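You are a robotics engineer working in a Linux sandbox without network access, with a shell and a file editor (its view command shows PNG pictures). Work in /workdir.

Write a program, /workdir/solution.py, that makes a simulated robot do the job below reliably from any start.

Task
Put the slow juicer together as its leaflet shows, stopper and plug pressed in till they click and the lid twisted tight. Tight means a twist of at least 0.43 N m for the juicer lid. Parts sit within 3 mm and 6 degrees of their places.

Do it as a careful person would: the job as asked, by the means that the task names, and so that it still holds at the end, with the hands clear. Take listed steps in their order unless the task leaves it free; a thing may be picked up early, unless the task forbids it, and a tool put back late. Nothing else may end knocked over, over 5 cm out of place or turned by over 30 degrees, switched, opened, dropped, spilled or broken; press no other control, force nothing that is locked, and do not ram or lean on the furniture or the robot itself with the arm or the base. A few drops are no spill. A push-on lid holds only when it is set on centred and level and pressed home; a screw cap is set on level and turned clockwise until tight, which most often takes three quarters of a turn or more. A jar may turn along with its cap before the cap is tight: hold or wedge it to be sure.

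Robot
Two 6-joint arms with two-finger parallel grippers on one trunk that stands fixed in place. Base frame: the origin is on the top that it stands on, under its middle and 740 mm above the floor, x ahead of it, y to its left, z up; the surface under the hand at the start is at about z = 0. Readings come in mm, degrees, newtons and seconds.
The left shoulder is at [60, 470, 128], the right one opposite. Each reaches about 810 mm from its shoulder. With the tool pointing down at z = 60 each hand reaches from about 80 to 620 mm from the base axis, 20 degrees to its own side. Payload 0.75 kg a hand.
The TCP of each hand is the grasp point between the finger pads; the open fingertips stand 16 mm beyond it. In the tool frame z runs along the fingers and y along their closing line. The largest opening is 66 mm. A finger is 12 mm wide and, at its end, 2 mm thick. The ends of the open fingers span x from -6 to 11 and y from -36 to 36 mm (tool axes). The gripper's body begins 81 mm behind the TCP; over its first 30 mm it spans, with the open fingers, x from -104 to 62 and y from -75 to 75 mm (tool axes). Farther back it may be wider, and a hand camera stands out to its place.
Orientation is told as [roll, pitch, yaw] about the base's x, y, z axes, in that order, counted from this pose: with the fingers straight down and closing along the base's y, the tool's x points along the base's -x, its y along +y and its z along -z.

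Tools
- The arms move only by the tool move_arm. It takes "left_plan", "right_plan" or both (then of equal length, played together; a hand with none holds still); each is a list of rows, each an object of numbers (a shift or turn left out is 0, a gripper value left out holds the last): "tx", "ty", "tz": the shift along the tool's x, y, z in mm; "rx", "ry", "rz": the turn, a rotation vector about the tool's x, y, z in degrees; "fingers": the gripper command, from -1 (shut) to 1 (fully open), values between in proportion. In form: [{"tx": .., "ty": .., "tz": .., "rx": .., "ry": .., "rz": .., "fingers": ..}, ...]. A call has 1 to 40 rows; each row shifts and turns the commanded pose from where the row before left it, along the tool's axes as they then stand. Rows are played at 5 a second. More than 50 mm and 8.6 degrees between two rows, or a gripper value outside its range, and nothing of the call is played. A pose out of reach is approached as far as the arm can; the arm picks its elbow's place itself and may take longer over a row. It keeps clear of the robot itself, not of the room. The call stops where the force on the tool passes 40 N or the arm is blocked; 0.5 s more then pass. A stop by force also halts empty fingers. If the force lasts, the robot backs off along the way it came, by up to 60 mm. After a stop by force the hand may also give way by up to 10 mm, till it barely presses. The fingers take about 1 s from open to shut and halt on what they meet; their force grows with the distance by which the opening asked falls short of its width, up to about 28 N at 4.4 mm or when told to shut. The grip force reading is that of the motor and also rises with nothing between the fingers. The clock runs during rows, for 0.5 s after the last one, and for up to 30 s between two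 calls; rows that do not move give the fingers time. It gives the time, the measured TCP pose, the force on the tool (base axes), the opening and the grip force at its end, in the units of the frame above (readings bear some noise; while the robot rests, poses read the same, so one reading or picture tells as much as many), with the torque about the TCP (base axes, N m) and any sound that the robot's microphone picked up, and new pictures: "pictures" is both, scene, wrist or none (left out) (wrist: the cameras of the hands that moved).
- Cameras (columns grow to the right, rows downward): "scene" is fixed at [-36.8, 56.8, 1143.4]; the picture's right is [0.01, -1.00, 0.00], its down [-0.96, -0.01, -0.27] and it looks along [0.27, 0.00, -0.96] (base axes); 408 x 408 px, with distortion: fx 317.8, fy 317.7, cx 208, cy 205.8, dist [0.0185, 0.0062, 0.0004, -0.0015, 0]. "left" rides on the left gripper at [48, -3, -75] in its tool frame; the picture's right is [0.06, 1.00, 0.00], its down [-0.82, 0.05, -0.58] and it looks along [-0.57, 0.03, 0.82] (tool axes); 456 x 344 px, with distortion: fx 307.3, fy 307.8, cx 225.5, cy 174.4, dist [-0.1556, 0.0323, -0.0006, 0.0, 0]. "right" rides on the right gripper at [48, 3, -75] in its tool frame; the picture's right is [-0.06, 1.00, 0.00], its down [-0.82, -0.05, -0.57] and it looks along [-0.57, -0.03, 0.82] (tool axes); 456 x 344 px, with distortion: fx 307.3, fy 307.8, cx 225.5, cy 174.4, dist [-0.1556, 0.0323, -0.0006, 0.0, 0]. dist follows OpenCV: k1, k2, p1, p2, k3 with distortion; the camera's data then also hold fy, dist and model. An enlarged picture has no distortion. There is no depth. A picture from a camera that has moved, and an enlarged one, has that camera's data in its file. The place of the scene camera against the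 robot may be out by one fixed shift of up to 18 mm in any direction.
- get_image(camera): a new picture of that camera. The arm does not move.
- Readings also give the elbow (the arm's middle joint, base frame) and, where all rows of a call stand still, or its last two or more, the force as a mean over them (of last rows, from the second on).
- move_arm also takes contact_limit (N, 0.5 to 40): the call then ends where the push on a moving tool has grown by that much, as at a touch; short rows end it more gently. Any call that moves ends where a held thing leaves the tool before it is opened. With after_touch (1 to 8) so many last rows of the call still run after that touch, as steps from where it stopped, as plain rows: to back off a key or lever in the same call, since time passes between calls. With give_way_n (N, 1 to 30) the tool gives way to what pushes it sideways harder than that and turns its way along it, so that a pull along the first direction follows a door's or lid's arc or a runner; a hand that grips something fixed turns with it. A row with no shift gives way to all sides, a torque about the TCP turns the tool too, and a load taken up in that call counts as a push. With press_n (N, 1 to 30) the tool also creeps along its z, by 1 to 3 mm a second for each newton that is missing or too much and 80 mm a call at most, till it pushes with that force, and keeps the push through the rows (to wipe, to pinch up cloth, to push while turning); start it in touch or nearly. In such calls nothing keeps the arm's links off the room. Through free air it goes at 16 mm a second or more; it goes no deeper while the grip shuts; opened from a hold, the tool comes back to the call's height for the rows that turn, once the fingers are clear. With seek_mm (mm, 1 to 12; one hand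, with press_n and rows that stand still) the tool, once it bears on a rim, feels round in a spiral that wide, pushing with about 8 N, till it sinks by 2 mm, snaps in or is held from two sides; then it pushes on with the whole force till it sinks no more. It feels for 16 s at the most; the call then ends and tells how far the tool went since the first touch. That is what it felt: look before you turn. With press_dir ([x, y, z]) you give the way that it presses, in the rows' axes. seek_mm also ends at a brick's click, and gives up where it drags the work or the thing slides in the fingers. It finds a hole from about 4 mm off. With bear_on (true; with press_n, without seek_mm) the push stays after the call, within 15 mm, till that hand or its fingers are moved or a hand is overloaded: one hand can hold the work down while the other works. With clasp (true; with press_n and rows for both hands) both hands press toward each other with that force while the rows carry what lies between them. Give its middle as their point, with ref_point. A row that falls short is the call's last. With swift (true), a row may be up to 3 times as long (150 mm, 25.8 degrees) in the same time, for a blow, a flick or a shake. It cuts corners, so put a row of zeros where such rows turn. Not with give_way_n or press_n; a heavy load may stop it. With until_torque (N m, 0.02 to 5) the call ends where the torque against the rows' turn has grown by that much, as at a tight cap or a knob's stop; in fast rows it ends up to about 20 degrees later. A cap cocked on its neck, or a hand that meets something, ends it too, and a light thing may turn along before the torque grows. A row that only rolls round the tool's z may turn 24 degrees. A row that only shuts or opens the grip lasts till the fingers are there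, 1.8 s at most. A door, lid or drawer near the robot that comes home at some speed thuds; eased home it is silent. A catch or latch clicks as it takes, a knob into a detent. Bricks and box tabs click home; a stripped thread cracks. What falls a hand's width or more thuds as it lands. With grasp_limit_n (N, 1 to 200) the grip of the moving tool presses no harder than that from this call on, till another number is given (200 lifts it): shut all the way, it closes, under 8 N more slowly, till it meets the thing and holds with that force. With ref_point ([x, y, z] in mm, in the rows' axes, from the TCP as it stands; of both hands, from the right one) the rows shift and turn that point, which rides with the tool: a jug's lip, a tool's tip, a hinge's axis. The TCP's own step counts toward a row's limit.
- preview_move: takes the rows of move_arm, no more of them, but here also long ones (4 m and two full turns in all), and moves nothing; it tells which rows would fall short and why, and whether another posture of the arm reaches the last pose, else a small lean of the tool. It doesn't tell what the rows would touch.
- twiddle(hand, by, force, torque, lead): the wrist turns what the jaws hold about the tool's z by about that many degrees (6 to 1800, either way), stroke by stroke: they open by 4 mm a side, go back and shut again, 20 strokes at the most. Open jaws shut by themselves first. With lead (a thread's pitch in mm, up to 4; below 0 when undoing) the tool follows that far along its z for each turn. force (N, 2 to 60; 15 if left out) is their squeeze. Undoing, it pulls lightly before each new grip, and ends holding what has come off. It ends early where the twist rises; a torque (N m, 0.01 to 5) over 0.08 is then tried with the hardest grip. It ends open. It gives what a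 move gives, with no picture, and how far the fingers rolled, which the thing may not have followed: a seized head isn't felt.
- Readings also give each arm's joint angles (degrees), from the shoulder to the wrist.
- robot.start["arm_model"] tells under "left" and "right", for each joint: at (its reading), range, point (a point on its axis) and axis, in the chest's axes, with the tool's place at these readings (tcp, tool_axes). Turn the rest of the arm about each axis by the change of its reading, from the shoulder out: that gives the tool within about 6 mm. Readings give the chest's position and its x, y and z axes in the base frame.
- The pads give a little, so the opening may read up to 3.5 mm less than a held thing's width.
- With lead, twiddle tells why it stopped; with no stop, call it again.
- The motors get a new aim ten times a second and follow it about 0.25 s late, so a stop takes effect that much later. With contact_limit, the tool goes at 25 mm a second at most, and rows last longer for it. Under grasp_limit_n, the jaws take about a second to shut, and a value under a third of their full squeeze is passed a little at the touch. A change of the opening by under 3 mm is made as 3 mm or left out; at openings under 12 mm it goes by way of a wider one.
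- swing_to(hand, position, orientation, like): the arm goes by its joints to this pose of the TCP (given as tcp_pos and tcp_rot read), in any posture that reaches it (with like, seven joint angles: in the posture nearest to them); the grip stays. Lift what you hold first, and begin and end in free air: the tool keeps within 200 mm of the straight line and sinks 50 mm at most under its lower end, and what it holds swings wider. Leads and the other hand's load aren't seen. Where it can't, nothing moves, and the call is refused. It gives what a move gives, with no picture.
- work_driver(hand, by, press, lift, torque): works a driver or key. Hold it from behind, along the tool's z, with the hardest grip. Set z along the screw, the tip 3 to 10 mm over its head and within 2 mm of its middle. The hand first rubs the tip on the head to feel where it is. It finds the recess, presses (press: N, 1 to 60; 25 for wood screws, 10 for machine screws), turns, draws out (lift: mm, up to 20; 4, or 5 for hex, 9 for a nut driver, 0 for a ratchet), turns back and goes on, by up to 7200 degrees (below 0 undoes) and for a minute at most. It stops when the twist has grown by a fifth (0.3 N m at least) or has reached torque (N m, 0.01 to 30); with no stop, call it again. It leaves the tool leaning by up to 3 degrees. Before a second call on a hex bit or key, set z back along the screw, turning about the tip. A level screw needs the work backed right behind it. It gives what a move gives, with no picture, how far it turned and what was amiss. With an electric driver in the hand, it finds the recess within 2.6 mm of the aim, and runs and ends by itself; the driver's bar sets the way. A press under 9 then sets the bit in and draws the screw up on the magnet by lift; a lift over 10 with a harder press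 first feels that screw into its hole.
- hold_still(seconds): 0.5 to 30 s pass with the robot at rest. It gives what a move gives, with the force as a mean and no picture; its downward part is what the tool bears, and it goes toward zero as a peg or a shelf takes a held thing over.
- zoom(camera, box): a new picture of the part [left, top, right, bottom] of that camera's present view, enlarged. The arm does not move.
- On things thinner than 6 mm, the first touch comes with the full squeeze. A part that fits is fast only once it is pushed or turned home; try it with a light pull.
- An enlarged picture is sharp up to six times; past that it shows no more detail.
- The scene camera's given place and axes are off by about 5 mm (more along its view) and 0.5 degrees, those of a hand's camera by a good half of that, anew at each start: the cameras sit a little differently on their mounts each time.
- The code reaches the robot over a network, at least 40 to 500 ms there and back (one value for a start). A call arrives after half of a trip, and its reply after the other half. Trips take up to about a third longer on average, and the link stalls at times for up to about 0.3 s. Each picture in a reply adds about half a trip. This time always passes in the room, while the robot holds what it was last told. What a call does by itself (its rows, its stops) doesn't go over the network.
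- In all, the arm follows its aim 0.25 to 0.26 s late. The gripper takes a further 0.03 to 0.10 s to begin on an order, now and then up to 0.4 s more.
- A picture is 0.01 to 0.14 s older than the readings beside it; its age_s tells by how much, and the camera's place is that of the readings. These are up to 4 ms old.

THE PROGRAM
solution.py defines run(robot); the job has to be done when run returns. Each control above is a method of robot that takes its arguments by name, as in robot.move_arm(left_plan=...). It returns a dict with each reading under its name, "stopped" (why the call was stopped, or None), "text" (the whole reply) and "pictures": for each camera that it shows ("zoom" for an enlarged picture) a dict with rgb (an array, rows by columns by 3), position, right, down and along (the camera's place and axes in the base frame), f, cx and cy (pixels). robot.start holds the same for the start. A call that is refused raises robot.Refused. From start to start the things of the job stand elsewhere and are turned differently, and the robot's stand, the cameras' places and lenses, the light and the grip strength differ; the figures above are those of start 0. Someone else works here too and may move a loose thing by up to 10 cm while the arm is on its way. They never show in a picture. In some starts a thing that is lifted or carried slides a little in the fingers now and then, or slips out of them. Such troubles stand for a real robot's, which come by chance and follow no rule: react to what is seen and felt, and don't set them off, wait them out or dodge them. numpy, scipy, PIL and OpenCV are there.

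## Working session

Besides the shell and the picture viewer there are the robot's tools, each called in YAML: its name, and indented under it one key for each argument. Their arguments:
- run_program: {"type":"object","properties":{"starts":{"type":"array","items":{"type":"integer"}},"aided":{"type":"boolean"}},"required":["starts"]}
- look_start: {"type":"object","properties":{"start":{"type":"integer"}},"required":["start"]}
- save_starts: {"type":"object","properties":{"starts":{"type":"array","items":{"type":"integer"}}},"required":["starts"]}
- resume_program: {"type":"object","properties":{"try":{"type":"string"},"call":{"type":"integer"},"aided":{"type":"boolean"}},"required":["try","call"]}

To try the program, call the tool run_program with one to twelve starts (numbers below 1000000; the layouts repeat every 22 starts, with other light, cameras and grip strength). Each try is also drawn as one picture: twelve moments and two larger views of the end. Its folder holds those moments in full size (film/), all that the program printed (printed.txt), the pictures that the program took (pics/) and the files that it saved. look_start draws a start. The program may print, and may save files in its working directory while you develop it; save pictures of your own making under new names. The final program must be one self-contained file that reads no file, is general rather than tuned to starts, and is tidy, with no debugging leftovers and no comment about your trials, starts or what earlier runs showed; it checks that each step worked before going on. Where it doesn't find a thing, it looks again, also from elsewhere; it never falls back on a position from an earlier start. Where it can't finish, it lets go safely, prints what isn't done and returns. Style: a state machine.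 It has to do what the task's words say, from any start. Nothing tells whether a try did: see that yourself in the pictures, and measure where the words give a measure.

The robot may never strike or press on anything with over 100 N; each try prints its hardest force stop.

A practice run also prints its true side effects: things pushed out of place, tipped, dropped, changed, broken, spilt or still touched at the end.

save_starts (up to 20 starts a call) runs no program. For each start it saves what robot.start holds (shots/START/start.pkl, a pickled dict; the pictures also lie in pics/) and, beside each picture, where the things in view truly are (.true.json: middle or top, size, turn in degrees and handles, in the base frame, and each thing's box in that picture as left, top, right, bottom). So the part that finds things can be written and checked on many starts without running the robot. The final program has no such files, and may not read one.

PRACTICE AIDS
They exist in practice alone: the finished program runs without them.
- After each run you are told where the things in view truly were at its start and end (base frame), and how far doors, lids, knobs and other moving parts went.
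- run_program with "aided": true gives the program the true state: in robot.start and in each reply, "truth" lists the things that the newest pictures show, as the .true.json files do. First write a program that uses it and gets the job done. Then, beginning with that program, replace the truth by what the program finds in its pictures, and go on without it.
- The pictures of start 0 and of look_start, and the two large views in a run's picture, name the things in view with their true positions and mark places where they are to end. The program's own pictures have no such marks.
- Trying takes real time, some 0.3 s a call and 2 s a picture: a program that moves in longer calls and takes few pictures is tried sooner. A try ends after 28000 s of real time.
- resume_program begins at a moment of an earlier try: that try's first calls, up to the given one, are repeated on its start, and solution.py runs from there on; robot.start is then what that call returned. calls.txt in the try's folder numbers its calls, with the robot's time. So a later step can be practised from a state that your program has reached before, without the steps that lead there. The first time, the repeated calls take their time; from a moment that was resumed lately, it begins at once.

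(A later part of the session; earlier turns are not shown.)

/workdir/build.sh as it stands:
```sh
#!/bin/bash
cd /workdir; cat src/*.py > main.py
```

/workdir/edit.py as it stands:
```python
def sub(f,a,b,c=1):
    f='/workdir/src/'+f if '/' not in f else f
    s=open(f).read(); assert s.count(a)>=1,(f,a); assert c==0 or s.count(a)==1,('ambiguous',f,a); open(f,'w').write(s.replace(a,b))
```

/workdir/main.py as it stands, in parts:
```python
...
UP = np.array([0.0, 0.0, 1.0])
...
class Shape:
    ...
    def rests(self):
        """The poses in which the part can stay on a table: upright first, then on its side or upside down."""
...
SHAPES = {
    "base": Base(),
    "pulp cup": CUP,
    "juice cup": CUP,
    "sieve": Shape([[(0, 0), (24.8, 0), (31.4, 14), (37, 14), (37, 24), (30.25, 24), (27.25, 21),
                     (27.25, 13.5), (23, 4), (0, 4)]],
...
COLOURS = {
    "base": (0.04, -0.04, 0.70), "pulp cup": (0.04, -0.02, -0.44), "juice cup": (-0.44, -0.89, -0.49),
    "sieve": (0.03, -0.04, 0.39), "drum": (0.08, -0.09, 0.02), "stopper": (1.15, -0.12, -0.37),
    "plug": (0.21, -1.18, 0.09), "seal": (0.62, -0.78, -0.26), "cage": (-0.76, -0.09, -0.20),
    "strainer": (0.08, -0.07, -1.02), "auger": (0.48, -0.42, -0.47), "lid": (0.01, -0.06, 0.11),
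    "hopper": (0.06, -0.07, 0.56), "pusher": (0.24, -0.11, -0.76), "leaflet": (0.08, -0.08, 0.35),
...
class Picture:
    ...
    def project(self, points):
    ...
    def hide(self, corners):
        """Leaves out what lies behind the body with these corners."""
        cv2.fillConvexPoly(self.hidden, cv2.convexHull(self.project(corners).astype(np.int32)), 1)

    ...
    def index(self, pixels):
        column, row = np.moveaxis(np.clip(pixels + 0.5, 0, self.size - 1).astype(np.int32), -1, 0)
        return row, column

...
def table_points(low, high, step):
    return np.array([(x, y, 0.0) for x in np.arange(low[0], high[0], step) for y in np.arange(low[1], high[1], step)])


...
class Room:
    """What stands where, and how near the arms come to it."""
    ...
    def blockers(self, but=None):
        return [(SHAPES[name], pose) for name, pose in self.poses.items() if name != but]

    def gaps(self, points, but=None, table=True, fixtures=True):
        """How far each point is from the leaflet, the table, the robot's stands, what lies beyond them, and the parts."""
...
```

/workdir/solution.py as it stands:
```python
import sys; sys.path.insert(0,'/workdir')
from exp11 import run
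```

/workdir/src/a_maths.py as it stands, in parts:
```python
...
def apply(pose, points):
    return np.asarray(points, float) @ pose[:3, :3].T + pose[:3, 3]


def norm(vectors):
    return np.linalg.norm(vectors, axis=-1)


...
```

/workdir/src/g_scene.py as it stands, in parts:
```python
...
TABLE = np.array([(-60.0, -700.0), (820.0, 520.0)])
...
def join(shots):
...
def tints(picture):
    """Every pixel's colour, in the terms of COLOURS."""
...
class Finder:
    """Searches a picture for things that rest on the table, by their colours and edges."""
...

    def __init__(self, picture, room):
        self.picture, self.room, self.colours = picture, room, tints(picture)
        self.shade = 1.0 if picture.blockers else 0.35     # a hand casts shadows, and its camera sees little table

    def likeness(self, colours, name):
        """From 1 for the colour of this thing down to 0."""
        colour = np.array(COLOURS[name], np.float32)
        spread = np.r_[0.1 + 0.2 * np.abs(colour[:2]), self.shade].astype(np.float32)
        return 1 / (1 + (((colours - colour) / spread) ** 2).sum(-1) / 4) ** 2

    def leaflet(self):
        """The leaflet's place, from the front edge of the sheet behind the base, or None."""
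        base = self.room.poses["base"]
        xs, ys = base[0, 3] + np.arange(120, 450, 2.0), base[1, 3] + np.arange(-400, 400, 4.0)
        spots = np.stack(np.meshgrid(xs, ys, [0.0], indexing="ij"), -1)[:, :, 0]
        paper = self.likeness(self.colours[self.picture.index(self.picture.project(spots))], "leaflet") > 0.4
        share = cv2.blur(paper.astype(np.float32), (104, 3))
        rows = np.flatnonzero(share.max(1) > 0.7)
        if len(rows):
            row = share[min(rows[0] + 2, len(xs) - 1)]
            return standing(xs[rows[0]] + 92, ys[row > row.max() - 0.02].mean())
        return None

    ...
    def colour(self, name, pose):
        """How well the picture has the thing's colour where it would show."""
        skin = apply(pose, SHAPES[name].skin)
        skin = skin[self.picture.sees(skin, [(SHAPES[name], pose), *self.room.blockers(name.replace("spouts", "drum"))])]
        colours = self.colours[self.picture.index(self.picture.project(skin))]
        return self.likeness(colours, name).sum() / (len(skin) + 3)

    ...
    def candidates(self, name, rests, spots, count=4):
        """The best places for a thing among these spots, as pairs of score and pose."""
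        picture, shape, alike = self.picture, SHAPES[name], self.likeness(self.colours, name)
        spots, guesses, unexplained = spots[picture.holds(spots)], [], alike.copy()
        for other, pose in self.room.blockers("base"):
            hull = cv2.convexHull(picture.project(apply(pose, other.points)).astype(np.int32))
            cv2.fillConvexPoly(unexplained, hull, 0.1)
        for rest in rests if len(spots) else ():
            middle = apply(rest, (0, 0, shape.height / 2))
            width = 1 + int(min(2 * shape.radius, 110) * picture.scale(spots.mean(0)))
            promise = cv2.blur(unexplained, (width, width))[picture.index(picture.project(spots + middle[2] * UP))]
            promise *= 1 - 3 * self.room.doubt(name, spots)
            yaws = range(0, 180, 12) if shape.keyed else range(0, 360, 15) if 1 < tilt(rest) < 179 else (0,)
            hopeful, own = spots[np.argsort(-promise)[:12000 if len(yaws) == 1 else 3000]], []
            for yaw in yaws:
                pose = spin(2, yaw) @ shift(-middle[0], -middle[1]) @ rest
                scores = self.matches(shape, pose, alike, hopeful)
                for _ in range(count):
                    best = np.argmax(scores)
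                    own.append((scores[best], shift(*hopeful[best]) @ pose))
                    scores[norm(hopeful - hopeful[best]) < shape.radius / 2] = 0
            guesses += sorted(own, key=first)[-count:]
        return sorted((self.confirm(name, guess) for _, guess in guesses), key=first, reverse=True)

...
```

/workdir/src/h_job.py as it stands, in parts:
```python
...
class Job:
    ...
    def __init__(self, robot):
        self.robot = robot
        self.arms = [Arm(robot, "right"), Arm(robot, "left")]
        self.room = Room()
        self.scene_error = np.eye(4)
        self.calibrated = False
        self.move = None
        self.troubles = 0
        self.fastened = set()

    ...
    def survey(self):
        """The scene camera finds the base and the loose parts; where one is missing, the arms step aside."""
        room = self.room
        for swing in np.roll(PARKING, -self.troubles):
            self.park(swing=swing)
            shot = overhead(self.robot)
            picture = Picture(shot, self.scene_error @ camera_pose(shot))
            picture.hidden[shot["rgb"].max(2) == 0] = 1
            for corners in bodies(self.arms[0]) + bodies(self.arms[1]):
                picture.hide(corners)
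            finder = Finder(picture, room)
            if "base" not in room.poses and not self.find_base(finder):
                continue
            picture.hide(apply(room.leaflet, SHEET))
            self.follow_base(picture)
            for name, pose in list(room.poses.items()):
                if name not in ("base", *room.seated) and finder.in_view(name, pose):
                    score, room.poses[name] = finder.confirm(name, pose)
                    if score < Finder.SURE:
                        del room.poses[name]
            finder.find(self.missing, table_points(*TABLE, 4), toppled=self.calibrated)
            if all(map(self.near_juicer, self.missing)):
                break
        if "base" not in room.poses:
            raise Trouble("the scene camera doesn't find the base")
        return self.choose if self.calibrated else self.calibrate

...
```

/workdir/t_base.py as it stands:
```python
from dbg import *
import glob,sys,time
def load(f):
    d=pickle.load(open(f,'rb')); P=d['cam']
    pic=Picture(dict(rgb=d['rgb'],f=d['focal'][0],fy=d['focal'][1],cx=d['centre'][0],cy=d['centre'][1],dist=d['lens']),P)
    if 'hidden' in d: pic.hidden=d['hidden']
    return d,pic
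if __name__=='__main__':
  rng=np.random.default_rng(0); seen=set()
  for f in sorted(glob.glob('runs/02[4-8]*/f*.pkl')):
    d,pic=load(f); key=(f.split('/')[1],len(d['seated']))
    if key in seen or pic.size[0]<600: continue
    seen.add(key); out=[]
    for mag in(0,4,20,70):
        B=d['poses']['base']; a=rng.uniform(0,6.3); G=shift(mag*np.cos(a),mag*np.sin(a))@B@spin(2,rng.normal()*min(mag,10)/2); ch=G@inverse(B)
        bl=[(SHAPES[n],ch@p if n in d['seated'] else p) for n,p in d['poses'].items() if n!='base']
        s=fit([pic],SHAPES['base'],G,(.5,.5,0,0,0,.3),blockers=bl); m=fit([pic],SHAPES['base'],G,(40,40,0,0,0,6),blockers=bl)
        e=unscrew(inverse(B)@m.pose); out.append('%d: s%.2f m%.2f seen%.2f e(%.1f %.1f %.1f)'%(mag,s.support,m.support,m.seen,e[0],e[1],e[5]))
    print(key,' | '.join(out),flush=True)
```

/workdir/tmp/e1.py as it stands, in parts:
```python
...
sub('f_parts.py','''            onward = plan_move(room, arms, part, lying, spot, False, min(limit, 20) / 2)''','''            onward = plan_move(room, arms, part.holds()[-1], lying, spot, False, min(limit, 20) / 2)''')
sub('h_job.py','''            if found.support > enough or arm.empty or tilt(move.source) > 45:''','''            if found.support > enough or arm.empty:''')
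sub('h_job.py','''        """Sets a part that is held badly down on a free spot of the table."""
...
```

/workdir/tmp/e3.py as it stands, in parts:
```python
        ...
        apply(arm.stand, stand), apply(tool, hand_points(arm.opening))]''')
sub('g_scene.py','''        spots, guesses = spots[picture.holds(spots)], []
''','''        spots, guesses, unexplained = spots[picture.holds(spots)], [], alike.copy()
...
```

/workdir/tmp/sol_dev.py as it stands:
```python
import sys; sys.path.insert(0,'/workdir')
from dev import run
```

View /workdir/tmp/o.png

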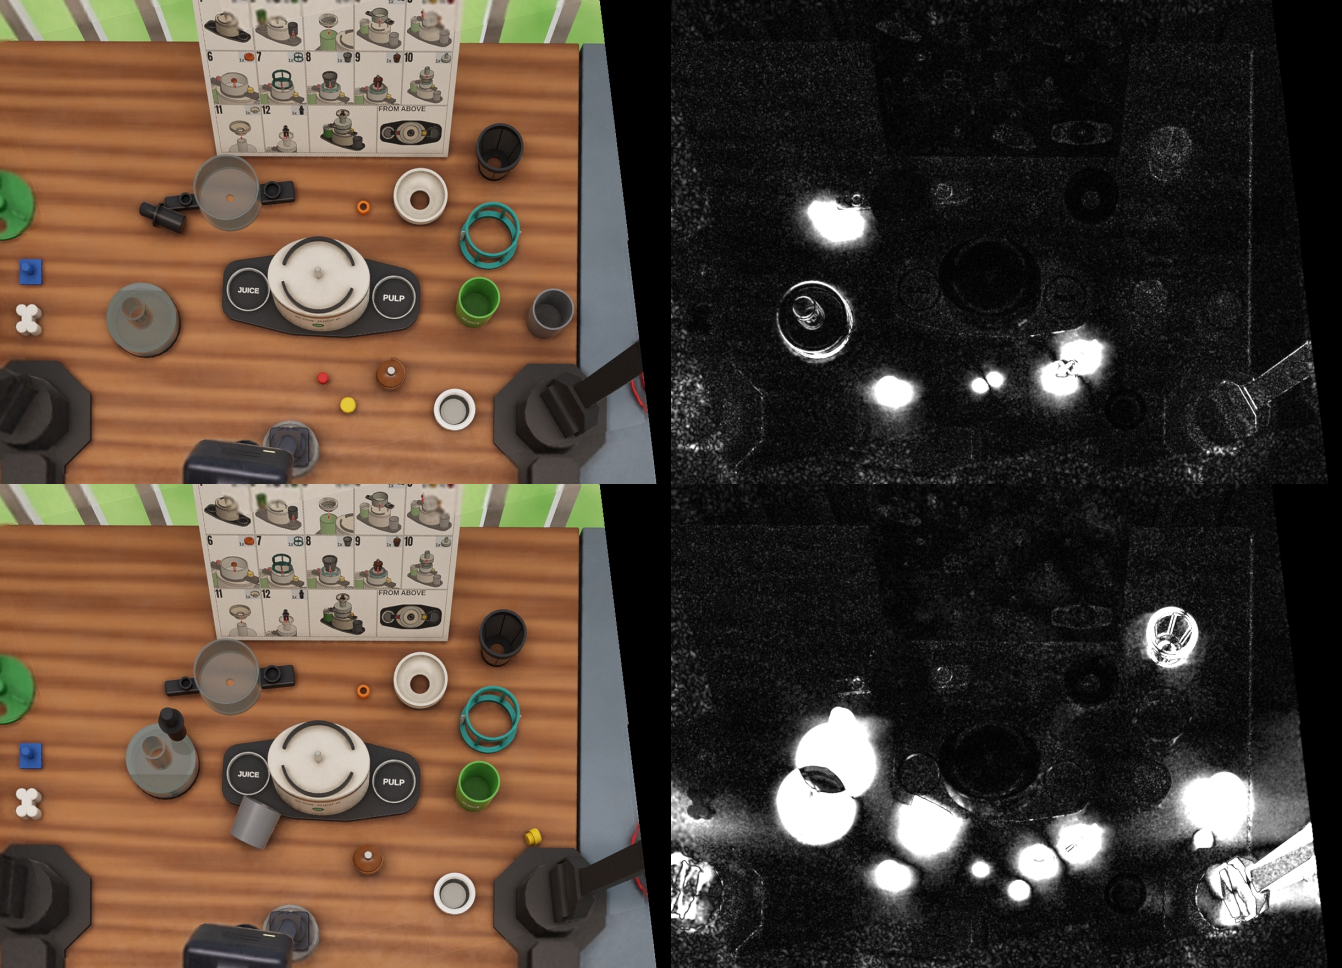

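```bash
cd /workdir && cat > tmp/e2.py <<'EOF'
from edit import sub
sub('g_scene.py','''    def __init__(self, picture, room):
        self.picture, self.room, self.colours = picture, room, tints(picture)
        self.shade = 1.0 if picture.blockers else 0.35     # a hand casts shadows, and its camera sees little table

    def likeness(self, colours, name):
        """From 1 for the colour of this thing down to 0."""
        colour = np.array(COLOURS[name], np.float32)
        spread = np.r_[0.1 + 0.2 * np.abs(colour[:2]), self.shade].astype(np.float32)
        return 1 / (1 + (((colours - colour) / spread) ** 2).sum(-1) / 4) ** 2
''','''    def __init__(self, picture, room, backdrop=None):
        self.picture, self.room, self.colours = picture, room, tints(picture)
        self.shade = 1.0 if picture.blockers else 0.35     # a hand casts shadows, and its camera sees little table
        self.fresh = np.ones(picture.hidden.shape, np.float32)
        if backdrop:
            change = np.abs(np.log((picture.plain + 0.03) / (backdrop.plain + 0.03))).max(2)
            self.fresh = np.clip(np.maximum(change / 0.2, backdrop.hidden), 0.2, 1)

    def likeness(self, name, index=...):
        """From 1 for pixels of this thing's colour down to 0; those that look like the backdrop count for little."""
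        colour = np.array(COLOURS[name], np.float32)
        spread = np.r_[0.1 + 0.2 * np.abs(colour[:2]), self.shade].astype(np.float32)
        return self.fresh[index] / (1 + (((self.colours[index] - colour) / spread) ** 2).sum(-1) / 4) ** 2
''')
sub('g_scene.py','''self.likeness(self.colours[self.picture.index(self.picture.project(spots))], "leaflet") > 0.4''','''self.likeness("leaflet", self.picture.index(self.picture.project(spots))) > 0.4''')
sub('g_scene.py','''        colours = self.colours[self.picture.index(self.picture.project(skin))]
        return self.likeness(colours, name).sum() / (len(skin) + 3)''','''        return self.likeness(name, self.picture.index(self.picture.project(skin))).sum() / (len(skin) + 3)''')
sub('g_scene.py','''self.likeness(self.colours, name)''','''self.likeness(name)''')
sub('h_job.py','''            finder = Finder(picture, room)
            if "base" not in room.poses and''','''            finder = Finder(picture, room, self.backdrop)
            if "base" not in room.poses and''')
sub('h_job.py','''            if all(map(self.near_juicer, self.missing)):
''','''            if self.calibrated and not self.missing and not self.backdrop:
                self.backdrop = picture
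                for shape, pose in room.blockers():
                    picture.hide(apply(pose, shape.points))
            if all(map(self.near_juicer, self.missing)):
''')
sub('h_job.py','''        self.scene_error = np.eye(4)
''','''        self.scene_error = np.eye(4)
        self.backdrop = None    # a picture of the scene with the parts left out
''')
EOF
python tmp/e2.py; ./build.sh; python lint.py; cat > tmp/t7.py <<'EOF'
from t_base import *
for run in sys.argv[1:]:
  fs=sorted(glob.glob(run+'/f*.pkl'))
  L=[(f,)+load(f) for f in fs]; L=[(f,d,p) for f,d,p in L if p.size[0]>600]
  _,d0,b=L[0]; b.hidden=b.hidden.copy()
  for n,P in d0['poses'].items(): b.hide(apply(P,SHAPES[n].points))
  for f,d,p in L[1:]:
    for name in d['names']:
      o=[]
      for bk in(None,b):
        R=Room(); R.poses={n:P for n,P in d['poses'].items() if n not in d['names']}; R.seated=d['seated']; R.leaflet=d['leaflet']
        F=Finder(p,R,bk); sp=table_points(*TABLE,4); sp=sp[R.gaps(sp+6*UP,table=False,fixtures=False)>0]
        c=F.candidates(name,SHAPES[name].rests(),sp); t=np.array(d['truth'][name]['centre'])
        e=[(s,norm(apply(d['C']@P,(0,0,SHAPES[name].height/2))-t)) for s,P in c]
        o.append('true %.2f false %.2f'%(max([s for s,x in e if x<25]+[0]),max([s for s,x in e if x>=25]+[0])))
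      print(f[5:],name,d['truth'][name]['tilt'],' | '.join(o),flush=True)
EOF
(python tmp/t7.py runs/034_start5 runs/034_start9 > tmp/a.txt &  python tmp/t7.py runs/034_start10 runs/034_start11 > tmp/b.txt; wait); cat tmp/a.txt tmp/b.txt
```

```text
unused local arc in __init__
unused local x in __init__
unused local random in route
unused globals set()
unused attrs set()
long []
034_start5/f019.pkl stopper 0 true 0.58 false 0.00 | true 0.58 false 0.00
034_start5/f025.pkl pusher 84 true 0.43 false 0.28 | true 0.43 false 0.22
034_start5/f037.pkl lid 0 true 0.62 false 0.29 | true 0.62 false 0.29
034_start5/f037.pkl pusher 0 true 0.00 false 0.55 | true 0.00 false 0.55
034_start5/f038.pkl pusher 0 true 0.00 false 0.55 | true 0.00 false 0.55
034_start5/f039.pkl pusher 0 true 0.00 false 0.56 | true 0.00 false 0.56
034_start5/f052.pkl plug 90 true 0.45 false 0.00 | true 0.45 false 0.21
034_start5/f052.pkl pusher 0 true 0.00 false 0.55 | true 0.00 false 0.55
034_start5/f053.pkl pusher 0 true 0.00 false 0.54 | true 0.00 false 0.54
034_start5/f054.pkl pusher 0 true 0.00 false 0.56 | true 0.00 false 0.56
034_start5/f057.pkl plug 90 true 0.44 false 0.00 | true 0.44 false 0.21
034_start5/f057.pkl pusher 0 true 0.00 false 0.56 | true 0.00 false 0.56
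034_start5/f058.pkl pusher 0 true 0.00 false 0.56 | true 0.00 false 0.56
034_start5/f059.pkl pusher 0 true 0.00 false 0.55 | true 0.00 false 0.55
034_start5/f062.pkl plug 90 true 0.47 false 0.00 | true 0.47 false 0.22
034_start5/f062.pkl pusher 0 true 0.00 false 0.55 | true 0.00 false 0.55
034_start5/f063.pkl pusher 0 true 0.00 false 0.55 | true 0.00 false 0.56
034_start5/f064.pkl pusher 0 true 0.00 false 0.56 | true 0.00 false 0.56
034_start5/f067.pkl plug 90 true 0.44 false 0.00 | true 0.44 false 0.22
034_start5/f067.pkl pusher 0 true 0.00 false 0.55 | true 0.00 false 0.55
034_start5/f068.pkl plug 90 true 0.45 false 0.00 | true 0.45 false 0.00
034_start5/f068.pkl pusher 0 true 0.00 false 0.55 | true 0.00 false 0.55
034_start5/f069.pkl drum 0 true 0.83 false 0.00 | true 0.83 false 0.00
034_start5/f069.pkl plug 90 true 0.46 false 0.00 | true 0.46 false 0.22
034_start5/f069.pkl pusher 0 true 0.00 false 0.55 | true 0.00 false 0.55
034_start5/f080.pkl plug 90 true 0.44 false 0.00 | true 0.44 false 0.00
034_start5/f080.pkl pusher 0 true 0.00 false 0.56 | true 0.00 false 0.56
034_start5/f081.pkl plug 90 true 0.46 false 0.00 | true 0.46 false 0.22
034_start5/f081.pkl pusher 0 true 0.00 false 0.55 | true 0.00 false 0.55
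034_start5/f082.pkl plug 90 true 0.44 false 0.00 | true 0.44 false 0.22
034_start5/f082.pkl pusher 0 true 0.00 false 0.55 | true 0.00 false 0.55
034_start5/f096.pkl plug 90 true 0.45 false 0.00 | true 0.45 false 0.20
034_start5/f096.pkl strainer 0 true 0.70 false 0.40 | true 0.70 false 0.40
034_start5/f096.pkl pusher 0 true 0.00 false 0.55 | true 0.00 false 0.55
034_start5/f097.pkl plug 90 true 0.44 false 0.00 | true 0.44 false 0.19
034_start5/f097.pkl pusher 0 true 0.00 false 0.56 | true 0.00 false 0.56
034_start5/f098.pkl plug 90 true 0.46 false 0.00 | true 0.46 false 0.00
034_start5/f098.pkl pusher 0 true 0.00 false 0.55 | true 0.00 false 0.55
034_start5/f106.pkl auger 77 true 0.29 false 0.41 | true 0.39 false 0.39
034_start5/f106.pkl pusher 0 true 0.00 false 0.55 | true 0.00 false 0.55
034_start5/f107.pkl pusher 0 true 0.00 false 0.54 | true 0.00 false 0.54
034_start5/f108.pkl pusher 0 true 0.00 false 0.55 | true 0.00 false 0.55
034_start5/f120.pkl pulp cup 75 true 0.00 false 0.49 | true 0.31 false 0.19
034_start5/f120.pkl pusher 0 true 0.00 false 0.56 | true 0.00 false 0.56
034_start5/f121.pkl pusher 0 true 0.00 false 0.55 | true 0.00 false 0.55
034_start5/f122.pkl pusher 0 true 0.00 false 0.55 | true 0.00 false 0.55
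034_start5/f128.pkl pulp cup 75 true 0.00 false 0.49 | true 0.30 false 0.25
034_start5/f128.pkl stopper 10 true 0.00 false 0.30 | true 0.00 false 0.27
034_start5/f128.pkl pusher 0 true 0.00 false 0.54 | true 0.00 false 0.54
034_start5/f129.pkl stopper 10 true 0.00 false 0.26 | true 0.00 false 0.26
034_start5/f129.pkl pusher 0 true 0.00 false 0.54 | true 0.00 false 0.54
034_start5/f130.pkl stopper 11 true 0.00 false 0.29 | true 0.00 false 0.35
034_start5/f130.pkl pusher 0 true 0.00 false 0.55 | true 0.00 false 0.55
034_start9/f023.pkl stopper 46 true 0.00 false 0.70 | true 0.00 false 0.70
034_start9/f039.pkl pusher 84 true 0.42 false 0.22 | true 0.42 false 0.22
034_start9/f051.pkl plug 90 true 0.49 false 0.00 | true 0.49 false 0.00
034_start9/f063.pkl strainer 0 true 0.69 false 0.24 | true 0.69 false 0.24
034_start9/f063.pkl hopper 0 true 0.83 false 0.25 | true 0.82 false 0.18
034_start9/f069.pkl auger 77 true 0.41 false 0.32 | true 0.41 false 0.31
034_start9/f081.pkl pulp cup 0 true 0.62 false 0.40 | true 0.62 false 0.24
034_start9/f089.pkl stopper 90 true 0.48 false 0.00 | true 0.48 false 0.00
034_start9/f103.pkl auger 135 true 0.57 false 0.21 | true 0.57 false 0.29
034_start9/f119.pkl pusher 84 true 0.41 false 0.23 | true 0.41 false 0.23
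034_start10/f019.pkl stopper 90 true 0.64 false 0.00 | true 0.64 false 0.00
034_start10/f034.pkl pusher 84 true 0.42 false 0.26 | true 0.42 false 0.24
034_start10/f046.pkl plug 0 true 0.56 false 0.13 | true 0.56 false 0.15
034_start10/f053.pkl strainer 0 true 0.67 false 0.23 | true 0.67 false 0.16
034_start10/f061.pkl auger 77 true 0.44 false 0.21 | true 0.43 false 0.18
034_start10/f073.pkl pulp cup 0 true 0.68 false 0.40 | true 0.68 false 0.22
034_start10/f081.pkl stopper 90 true 0.43 false 0.00 | true 0.43 false 0.00
034_start10/f091.pkl auger 77 true 0.55 false 0.39 | true 0.54 false 0.39
034_start10/f097.pkl auger 80 true 0.36 false 0.31 | true 0.37 false 0.21
034_start10/f102.pkl auger 80 true 0.35 false 0.37 | true 0.36 false 0.22
034_start10/f106.pkl auger 80 true 0.37 false 0.31 | true 0.38 false 0.24
034_start10/f110.pkl auger 80 true 0.38 false 0.33 | true 0.38 false 0.21
034_start10/f118.pkl auger 80 true 0.40 false 0.41 | true 0.39 false 0.23
034_start10/f118.pkl pusher 84 true 0.42 false 0.26 | true 0.42 false 0.21bash:  7586 Killed                     python tmp/t7.py runs/034_start10 runs/034_start11 > tmp/b.txt
```

```bash
cd /workdir && cp tmp/sol_dev.py solution.py
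```

```text
(no output)
```

run_program:
  starts: [7,9,22,23]
  aided: true

```text
start 7: the program ran to its end; ended at 1051 s after 630 calls; force stops 0; side effects: none; picture: runs/035_start7/film.png
truly, at the start (base frame, mm): juicer base middle [348.0, -46.0, 69.0], turned -87.0 degrees; juice cup middle [297.0, -338.0, 35.0], turned -91.0 degrees; pulp cup middle [313.0, -457.0, 35.0], turned -117.0 degrees; foam sieve middle [108.0, -203.0, 12.0], turned 71.0 degrees; juicer drum middle [515.0, 170.0, 25.0], turned -87.0 degrees; shaft seal middle [128.0, 64.0, 5.0], turned -92.0 degrees; wiper cage middle [478.0, -370.0, 28.0], turned -91.0 degrees; juice strainer middle [521.0, -48.0, 33.0], turned 21.0 degrees; juicer auger middle [618.0, -402.0, 35.0], turned 68.0 degrees; feed hopper middle [515.0, -206.0, 18.0], turned -76.0 degrees; food pusher middle [203.0, 36.0, 40.0], turned 2.0 degrees; drip stopper middle [231.0, -187.0, 11.0], turned -174.0 degrees; pulp plug middle [226.0, 107.0, 11.0], turned -62.0 degrees; juicer lid middle [343.0, 314.0, 46.0], turned 128.0 degrees; juicer leaflet middle [688.0, -57.0, 133.0], turned -90.0 degrees
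truly, at the end (base frame, mm): juicer base middle [348.0, -46.0, 69.0], turned -87.0 degrees; juice cup middle [340.0, 86.0, 47.0], turned -73.0 degrees; pulp cup middle [355.0, -178.0, 47.0], turned -83.0 degrees; foam sieve middle [341.0, 87.0, 80.0], turned 37.0 degrees; juicer drum middle [348.0, -45.0, 130.0], turned -88.0 degrees; feed hopper middle [348.0, -45.0, 243.0], turned -57.0 degrees; food pusher middle [348.0, -46.0, 234.0], turned -10.0 degrees; drip stopper middle [346.0, 33.0, 130.0], turned 177.0 degrees; pulp plug middle [351.0, -124.0, 130.0], turned 171.0 degrees; juicer lid middle [348.0, -45.0, 191.0], turned -37.0 degrees; feeder cover middle [200.0, -715.0, 15.0], turned -90.0 degrees; nectar basin middle [200.0, -950.0, 34.0], turned -90.0 degrees; feeder leaflet middle [479.0, -950.0, 133.0], turned -90.0 degrees

start 9: the program ran to its end; ended at 1171 s after 510 calls; force stops 0; side effects: none; picture: runs/035_start9/film.png
truly, at the start (base frame, mm): juicer base middle [361.0, -65.0, 69.0], turned -90.0 degrees; juice cup middle [267.0, -417.0, 35.0], turned -94.0 degrees; pulp cup middle [516.0, -340.0, 35.0], turned -160.0 degrees; foam sieve middle [217.0, -182.0, 12.0], turned 110.0 degrees; juicer drum middle [521.0, 203.0, 25.0], turned -90.0 degrees; shaft seal middle [228.0, -43.0, 5.0], turned -127.0 degrees; wiper cage middle [490.0, -500.0, 28.0], turned -118.0 degrees; juice strainer middle [649.0, -372.0, 33.0], turned 163.0 degrees; juicer auger middle [290.0, -329.0, 35.0], turned -88.0 degrees; feed hopper middle [514.0, -227.0, 18.0], turned -92.0 degrees; food pusher middle [307.0, 162.0, 40.0], turned -153.0 degrees; drip stopper middle [155.0, 61.0, 11.0], turned -20.0 degrees; pulp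 plug middle [245.0, 94.0, 11.0], turned 128.0 degrees; juicer lid middle [357.0, 317.0, 46.0], turned 116.0 degrees; locking bone middle [285.0, 480.0, 11.0], turned -90.0 degrees; puzzle slider middle [375.0, 480.0, 14.0], turned -90.0 degrees
truly, at the end (base frame, mm): juicer base middle [361.0, -65.0, 69.0], turned -90.0 degrees; juice cup middle [357.0, 66.0, 47.0], turned -68.0 degrees; pulp cup middle [362.0, -198.0, 47.0], turned -130.0 degrees; foam sieve middle [358.0, 66.0, 80.0], turned 151.0 degrees; juicer drum middle [361.0, -65.0, 130.0], turned -90.0 degrees; shaft seal middle [364.0, -417.0, 5.0], turned -37.0 degrees; wiper cage middle [490.0, -500.0, 28.0], turned -118.0 degrees; juice strainer middle [649.0, -372.0, 33.0], turned 163.0 degrees; juicer auger middle [290.0, -329.0, 35.0], turned -88.0 degrees; feed hopper middle [514.0, -227.0, 18.0], turned -92.0 degrees; food pusher middle [307.0, 162.0, 40.0], turned -153.0 degrees; drip stopper middle [361.0, 13.0, 130.0], turned -5.0 degrees; pulp plug middle [361.0, -144.0, 130.0], turned -172.0 degrees; juicer lid middle [357.0, 317.0, 46.0], turned 116.0 degrees; puzzle board middle [360.0, 810.0, 33.0], turned -90.0 degrees; feeder cover middle [200.0, -715.0, 15.0], turned -90.0 degrees
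approach: the seal is not where it was
carry: the seal doesn't show in the fingers
approach: the seal is not where it was
grasp: the fingers meet something above the seal
grasp: the fingers meet something above the seal
grasp: the fingers meet something above the seal
grasp: the fingers meet something above the seal
grasp: the fingers meet something above the seal
grasp: the fingers meet something above the seal
Not done: the seal is not in its place.
Not done: the cage is not in its place.
Not done: the strainer is not in its place.
Not done: the auger is not in its place.
Not done: the lid is not in its place.
Not done: the hopper is not in its place.
Not done: the pusher is not in its place.

start 22: the program ran to its end; ended at 1417 s after 806 calls; force stops 0; side effects: none; picture: runs/035_start22/film.png
truly, at the start (base frame, mm): juicer base middle [320.0, -70.0, 69.0], turned -90.0 degrees; juice cup middle [202.0, -329.0, 35.0], turned 66.0 degrees; pulp cup middle [373.0, -517.0, 35.0], turned -116.0 degrees; foam sieve middle [182.0, 53.0, 12.0], turned 157.0 degrees; juicer drum middle [475.0, 190.0, 25.0], turned -90.0 degrees; shaft seal middle [165.0, -175.0, 5.0], turned 178.0 degrees; wiper cage middle [381.0, -342.0, 28.0], turned -76.0 degrees; juice strainer middle [469.0, -19.0, 33.0], turned -74.0 degrees; juicer auger middle [530.0, -404.0, 35.0], turned 69.0 degrees; feed hopper middle [469.0, -199.0, 18.0], turned -90.0 degrees; food pusher middle [142.0, -114.0, 40.0], turned 36.0 degrees; drip stopper middle [136.0, 168.0, 11.0], turned 76.0 degrees; pulp plug middle [163.0, -227.0, 11.0], turned 69.0 degrees; juicer lid middle [327.0, 261.0, 46.0], turned -6.0 degrees; puzzle slider middle [325.0, 480.0, 14.0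], turned -90.0 degrees; locking bone middle [235.0, 480.0, 11.0], turned -90.0 degrees
truly, at the end (base frame, mm): juicer base middle [320.0, -70.0, 69.0], turned -90.0 degrees; juice cup middle [318.0, 63.0, 47.0], turned 125.0 degrees; pulp cup middle [320.0, -202.0, 47.0], turned -56.0 degrees; foam sieve middle [319.0, 64.0, 80.0], turned -179.0 degrees; juicer drum middle [320.0, -69.0, 130.0], turned -91.0 degrees; feed hopper middle [320.0, -70.0, 243.0], turned -60.0 degrees; food pusher middle [320.0, -70.0, 234.0], turned 6.0 degrees; drip stopper middle [322.0, 9.0, 130.0], turned 60.0 degrees; pulp plug middle [318.0, -148.0, 130.0], turned 84.0 degrees; juicer lid middle [320.0, -69.0, 191.0], turned 125.0 degrees; puzzle board middle [310.0, 810.0, 33.0], turned -90.0 degrees; feeder leaflet middle [429.0, -950.0, 133.0], turned -90.0 degrees; feeder cover middle [150.0, -715.0, 15.0], turned -90.0 degrees; nectar basin middle [150.0, -950.0, 34.0], turned -90.0 degrees; hiding cup middle [465.0, 840.0, 21.0], turned -90.0 degrees; locking bone middle [235.0, 565.0, 11.0], turned -90.0 degrees
verify: the plug is 0.4 mm beside and 5.5 mm above its place, tilted by 3 degrees
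carry: the seal doesn't show in the fingers
verify: the pusher doesn't show in its place
grasp: the pusher is not where it was
grasp: the pusher is not where it was
approach: the pusher is not where it was
grasp: the pusher is not where it was
grasp: the pusher is not where it was

start 23: the program ran to its end; ended at 1420 s after 713 calls; force stops 0; side effects: none; picture: runs/035_start23/film.png
truly, at the start (base frame, mm): juicer base middle [320.0, -70.0, 69.0], turned -90.0 degrees; juice cup middle [257.0, -351.0, 35.0], turned -74.0 degrees; pulp cup middle [257.0, -463.0, 35.0], turned 127.0 degrees; foam sieve middle [186.0, -211.0, 12.0], turned -83.0 degrees; juicer drum middle [475.0, 190.0, 25.0], turned -90.0 degrees; shaft seal middle [49.0, 126.0, 5.0], turned -8.0 degrees; wiper cage middle [423.0, -332.0, 28.0], turned -77.0 degrees; juice strainer middle [585.0, -383.0, 33.0], turned 179.0 degrees; juicer auger middle [529.0, -491.0, 35.0], turned 78.0 degrees; feed hopper middle [465.0, -131.0, 18.0], turned -85.0 degrees; food pusher middle [172.0, 96.0, 40.0], turned -153.0 degrees; drip stopper middle [192.0, -138.0, 11.0], turned -83.0 degrees; pulp plug middle [80.0, -243.0, 11.0], turned 125.0 degrees; juicer lid middle [275.0, 244.0, 46.0], turned -86.0 degrees; puzzle slider middle [325.0, 480.0, 14.0], turned -90.0 degrees; locking bone middle [235.0, 480.0, 11.0], turned -90.0 degrees
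truly, at the end (base frame, mm): juicer base middle [320.0, -70.0, 69.0], turned -90.0 degrees; juice cup middle [319.0, 62.0, 47.0], turned -27.0 degrees; pulp cup middle [321.0, -202.0, 47.0], turned 172.0 degrees; foam sieve middle [320.0, 62.0, 80.0], turned -48.0 degrees; juicer drum middle [319.0, -70.0, 130.0], turned -91.0 degrees; feed hopper middle [319.0, -71.0, 243.0], turned 27.0 degrees; food pusher middle [320.0, -71.0, 234.0], turned -168.0 degrees; drip stopper middle [320.0, 8.0, 130.0], turned 20.0 degrees; pulp plug middle [318.0, -149.0, 130.0], turned 121.0 degrees; juicer lid middle [319.0, -70.0, 191.0], turned 117.0 degrees; puzzle board middle [310.0, 810.0, 33.0], turned -90.0 degrees; feeder leaflet middle [429.0, -950.0, 133.0], turned -90.0 degrees; feeder cover middle [150.0, -715.0, 15.0], turned -90.0 degrees; nectar basin middle [150.0, -950.0, 34.0], turned -90.0 degrees; locking bone middle [235.0, 565.0, 11.0], turned -90.0 degrees; wheel knob middle [465.0, 660.0, 11.0], turned -90.0 degrees
approach: the juice cup is not where it was
put_aside: the hopper has to be taken anew
```

```bash
cd /workdir && python brief.py runs/035_start9 runs/035_start22 | cut -c1-1500
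```

```text
##### runs/035_start9
 > survey call 0 find False missing [] > calibrate call 11 > survey call 11
== pulp cup right lean 0 cost 0.0   call 18 t 12 l L(0.92 e[-2, -1, -1] t0.1/0) g h h d l
== juice cup right lean 20 cost 1.1   call 45 t 94 L(0.98 e[-3, 2, -1] t0.1/0) L(0.95 e[-2, 1, 0] t0.1/0) g H(0.94 0.4 1.4 -0.7 -1.1 -0.8 5.2 e[-3, 2, 2] t3) h d l
== sieve right lean 20 cost 1.4   call 79 t 150 l l g h h d l
== drum left lean 20 cost 1.2   call 107 t 200 l l g h H(0.67 0.8 -0.5 -1.8 -1.2 -1.0 -0.4 e[0, 0, 4] t2) D(-0.3 -0.2 1.5 t1.1) L(0.45 e[0, 1, 1] t1.5/0)
== stopper left lean 20 cost 1.3   call 149 t 278 l l g h h s0.76 d p10:14.9 p14:14.7 l > click call 189 G(0.3 -0.7 3.8) p10:25.5 p14:25.3 [201] snap p18:24.7 l
== plug right lean 10 cost 0.9   call 206 t 375 l l g h h s0.86 d p10:11.8 p14:11.7 l > click call 249 G(0.5 0.3 2.6) p10:23.7 p14:23.6 [262] snap p18:22.9 l
== sieve left lean 0 cost 0.4  TOUCHUP call 267 t 490 l
== seal right lean 10 cost 2.2   call 270 t 507 MOVED[273](seal [-30, 8, 0] t0) MOVED[274](seal [-25, 8, 0] t0) L(FAILED0.08 e[49, 2, 0] t0.1/0) TROUBLE approach the seal is not where it was > recover call 274 > survey call 274 seal 0.65 at [173.1 -25.2] z-0.0 tilt 0 T[173.0 -27.0] z0 tilt 0 yaw -130 > inspect call 284 inspect seal 3 0.64 ('[173.0 -25.0] z8.9', 174) T[173.0 -27.0] z0 tilt 0 yaw -130 5s
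== seal right lean 135 cost 9.0 RELAY [367.8 -403.9]  call 294 t 593 L(0.73 e[0, 2, 8] t174.7/0) L(0.87 e[0, 2, 9] t177.5/0) G(0.0 1.5 3.2) H(0.25 0.0 -0.0 0.0 0.0 0.0 0.0 e[0, 0, 34] t0) TROUBLE carry the seal doesn't show in the fingers > recover call 312 > survey call 314 seal 0.65 at [173.1 -25.2] z-0.0 tilt 0 T[173.0 -27.0] z0 tilt 0 yaw -130 > inspect call 323 inspect seal 3 0.64 ('[173.1 -25.1] z8.8', 174) T[173.0 -27.0] z0 tilt 0 yaw -130 5s
== seal right lean 135 cost 8.3 RELAY [367.8 -403.9]  call 333 t 717 L(0.85 e[0, 2, 8] t168.3/0) L(0.83 e[0, 2, 8] t175.0/0) G(0.1 1.2 3.4) H(0.73 1.2 -3.8 -0.2 -0.7 1.9 -6.6 e[2, 2, 12] t0) H(0.61 -0.7 -0.6 0.9 1.4 0.5 -2.8 e[-4, 0, 17] t79) d MOVED[362](seal [-8, -16, -8] t180)
== seal right lean 50 cost 3.1 RELAY [370.0 -280.0]  call 364 t 802 L(FAILED0.33 e[1, 12, 14] t93.4/180) TROUBLE approach the seal is not where it was > recover call 366 > survey call 368 seal 0.67 at [361.2 -415.3] z0.0 tilt 0 T[364.0 -417.0] z0 tilt 180 yaw -37 > inspect call 376 inspect seal 3 0.61 ('[360.6 -416.3] z8.0', 180) T[364.0 -417.0] z0 tilt 180 yaw -37 3s
== seal right lean 135 cost 10.2 RELAY [246.1 -397.8]  call 382 t 850 L(0.92 e[-3, 1, 8] t179.0/180) L(0.79 e[-2, 1, 8] t178.8/180) G(1.2 -0.8 4.3) TROUBLE grasp the fingers meet something above the seal > recover call 393 > survey call 395
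== seal right lean 135 cost 10.5 RELAY [246.1 -397.8]  call 405 t 901 L(0.82 e[-3, 2, 7] t178.0/180) L(0.77 e[-3, 2, 7] t177.1/180) G(0.8 -0.8 4.8) TROUBLE grasp the fingers meet something above the seal > recover call 417 > survey call 419
== seal right lean 135 cost 13.0 RELAY [246.1 -397.8]  call 428 t 959 L(0.78 e[-3, 1, 8] t177.5/180) L(0.70 e[-2, 2, 8] t177.3/180) G(0.6 -0.1 4.6) TROUBLE grasp the fingers meet something above the seal > recover call 440 > survey call 442
== seal right lean 135 cost 10.3 RELAY [246.1 -397.8]  call 450 t 1012 L(0.89 e[-2, 2, 7] t177.7/180) L(0.87 e[-3, 0, 8] t178.3/180) G(1.4 0.1 4.7) TROUBLE grasp the fingers meet something above the seal > recover call 461 > survey call 463
== seal right lean 135 cost 12.5 RELAY [246.1 -397.8]  call 473 t 1068 L(0.82 e[-3, 1, 8] t177.3/180) L(0.78 e[-3, 2, 7] t176.8/180) G(1.7 -1.2 4.4) TROUBLE grasp the fingers meet something above the seal > recover call 486 > survey call 488
== seal right lean 135 cost 10.3 RELAY [246.1 -397.8]  call 497 t 1123 L(0.90 e[-2, 2, 7] t177.8/180) L(0.76 e[-3, 1, 8] t176.6/180) G(1.0 -0.8 4.9) TROUBLE grasp the fingers meet something above the seal > give_up call 508
END t 1170 calls 510 |base T[361 -65] z0 |pulp cup T[362 -198] z12 |juice cup T[357 66] z12 |sieve T[358 66] z68 |drum T[361 -65] z105 |stopper T[361 13] z119 |plug T[361 -144] z119 |seal T[364 -417] z0 tilt 180 |cage T[490 -500] z0 |strainer T[649 -372] z0 |auger T[290 -329] z0 |lid T[357 317] z0 |hopper T[514 -227] z0 |pusher T[307 162] z0 |
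##### runs/035_start22
 > survey call 0 find False missing [] > calibrate call 11 off [8.4 -7.7] yaw 0.6 [0.4 0.1 -0.2 -4.3 -1.7 -5.1 -2.7 -2.0 -1.2 -0.1 -0.0 0.3 -0.5 0.7 1.4 -0.1 0.2 0.0] [-0.7 -0.1 -0.0 2.4 0.7 -1.5 13.9 -8.1 -0.1 -0.1 0.4 -0.5 -0.7 -0.7 -3.1 -0.0 0.1 0.1] > survey call 56
== pulp cup right lean 0 cost 0.0   call 64 t 214 l l g h h d l
== juice cup right lean 10 cost 0.4   call 97 t 264 l l g MOVED[110](juice cup [-4, -1, 0] t0) h h d l
== sieve left lean 0 cost 0.1   call 132 t 311 l l g H(0.88 3.6 -0.1 -1.3 -0.7 0.1 4.0 e[0, 0, 3] t1) H(0.94 3.0 -0.1 0.6 0.5 0.1 5.7 e[0, 0, 2] t2) d l
== drum left lean 20 cost 1.1   call 167 t 371 l l g h h d L(0.59 e[1, 0, -1] t1.0/0)
== stopper left lean 10 cost 0.5   call 203 t 420 l l g h h s0.88 d [233] snap p10:10.8 l
== plug right lean 0 cost 0.0   call 238 t 469 l l g h h s0.82 D(0.1 0.0 1.8 t0.5) p10:10.5 p14:10.4 l > click call 271 [280] snap G(-0.2 -0.8 2.2) L(0.67 e[0, -1, 6] t2.7/0) PRINT verify: the plug is 0.4 mm beside and 5.5 mm above its place, tilted by 3 degrees
== plug right lean 0 cost 0.1   call 284 t 543 l > click call 286 G(0.1 -0.4 2.1) L(0.71 e[0, -1, 3] t1.8/0)
== sieve left lean 0 cost 0.3  TOUCHUP call 302 t 563 l
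== seal right lean 10 cost 1.8   call 305 t 579 l l g H(0.56 7.7 -0.6 11.6 -0.9 9.3 3.3 e[-2, -5, 14] t0) H(0.09 0.0 -0.0 0.0 -0.0 -0.0 -0.0 e[155, 104, 155] t0) TROUBLE carry the seal doesn't show in the fingers > recover call 321 > survey call 323 seal 0.55 at [165.6 -175.8] z9.0 tilt 180 T[165.0 -175.0] z0 tilt 0 yaw 178 > inspect call 333 inspect seal 3 0.61 ('[164.4 -174.6] z-0.1', 1) T[165.0 -175.0] z0 tilt 0 yaw 178 5s
== seal right lean 0 cost 1.5   call 341 t 667 l l g h h d p10:13.7 p13:0.9 L(0.76 e[1, 0, -1] t12.2/1) > push_seal call 380 g G(-0.0 0.2 2.2) p25:9.3 l
== cage right lean 0 cost 4.0   call 405 t 766 l l g h h d l
== strainer right lean 10 cost 2.8   call 443 t 820 l l g h h d l
== auger right lean 0 cost 0.0   call 483 t 873 l l g h h D(-0.9 0.4 13.1 t1.7) b b b b b b b l
== lid left lean 30 cost 2.8   call 529 t 936 L(0.60 e[-1, 0, 0] t0.2/0) L(0.60 e[-2, 0, 0] t0.1/0) g H(0.55 -0.2 -0.9 -0.1 0.1 -0.5 0.1 e[-1, -1, 2] t1) H(0.53 0.0 -0.0 -0.0 -0.0 0.0 0.0 e[0, -1, 2] t1) d L(0.59 e[0, -1, 0] t0.0/0) > tighten call 565 g r-0.03 r0.21 r0.37 r0.48 r0.5 r0.64 r0.65 r0.78 r0.32 r0.03 L(0.57 e[0, 0, 0] t0.1/0)
== hopper right lean 10 cost 0.3   call 607 t 1064 l l g h h d l
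== pusher right lean 20 cost 1.3   call 635 t 1105 l l g h h d L(FAILED0.66 e[0, 0, 0] t0.2/0) TROUBLE verify the pusher doesn't show in its place > recover call 683 > survey call 683 find True missing ['pusher'] > search call 692 L(FAILED0.64 e[0, 0, -1] t0.1/0) L(FAILED0.46 e[-1, 1, 2] t5.6/0) L(FAILED0.29 e[-8, -12, 54] t10.2/0) L(0.69 e[3, -3, 4] t0.9/0)
== pusher right lean 20 cost 1.2   call 697 t 1203 L(0.66 e[-1, -3, 3] t0.8/0) L(FAILED0.75 e[0, 0, 0] t0.4/0) TROUBLE grasp the pusher is not where it was > recover call 704 > survey call 706 find True missing ['pusher'] > search call 715 L(0.73 e[-1, -3, 2] t0.7/0)
== pusher right lean 20 cost 1.3   call 718 t 1243 L(0.67 e[-2, -3, 3] t1.6/0) L(FAILED0.74 e[0, 0, 0] t0.2/0) TROUBLE grasp the pusher is not where it was > recover call 728 > survey call 730 find True missing ['pusher'] > search call 738 L(FAILED0.64 e[0, 0, 0] t0.2/0) L(0.63 e[-8, -7, 15] t9.7/0)
== pusher right lean 20 cost 0.8   call 740 t 1279 L(FAILED0.49 e[-9, -7, 13] t10.2/0) TROUBLE approach the pusher is not where it was > recover call 742 > survey call 742 find True missing ['pusher'] > search call 751 L(0.67 e[-2, -3, 3] t1.1/0)
== pusher right lean 20 cost 1.2   call 754 t 1310 L(0.72 e[-2, -3, 2] t1.9/0) L(FAILED0.68 e[0, 0, -1] t0.0/0) TROUBLE grasp the pusher is not where it was > recover call 762 > survey call 764 find True missing ['pusher'] > search call 773 L(0.67 e[-2, -3, 3] t1.2/0)
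== pusher right lean 20 cost 1.2   call 776 t 1349 L(0.68 e[-2, -3, 2] t1.7/0) L(FAILED0.73 e[1, 0, 0] t0.1/0) TROUBLE grasp the pusher is not where it was > recover call 785 > survey call 787 find True missing ['pusher'] > search call 795 L(0.64 e[-3, -4, 4] t1.7/0)
== pusher right lean 20 cost 1.2   call 797 t 1384 l
== pulp cup right lean 10 cost 1.0  TOUCHUP call 799 t 1387 l
== sieve left lean 0 cost 0.3  TOUCHUP call 801 t 1393 l
END t 1417 calls 806 |base T[320 -70] z0 |pulp cup T[320 -202] z12 |juice cup T[318 63] z12 |sieve T[319 64] z68 |drum T[320 -69] z105 |stopper T[322 9] z119 |plug T[318 -148] z119 |seal T[320 -70] z110 |cage T[320 -71] z110 |strainer T[320 -71] z110 |auger T[320 -70] z119 |lid T[320 -69] z145 |hopper T[320 -70] z225 |pusher T[320 -70] z194 |
```

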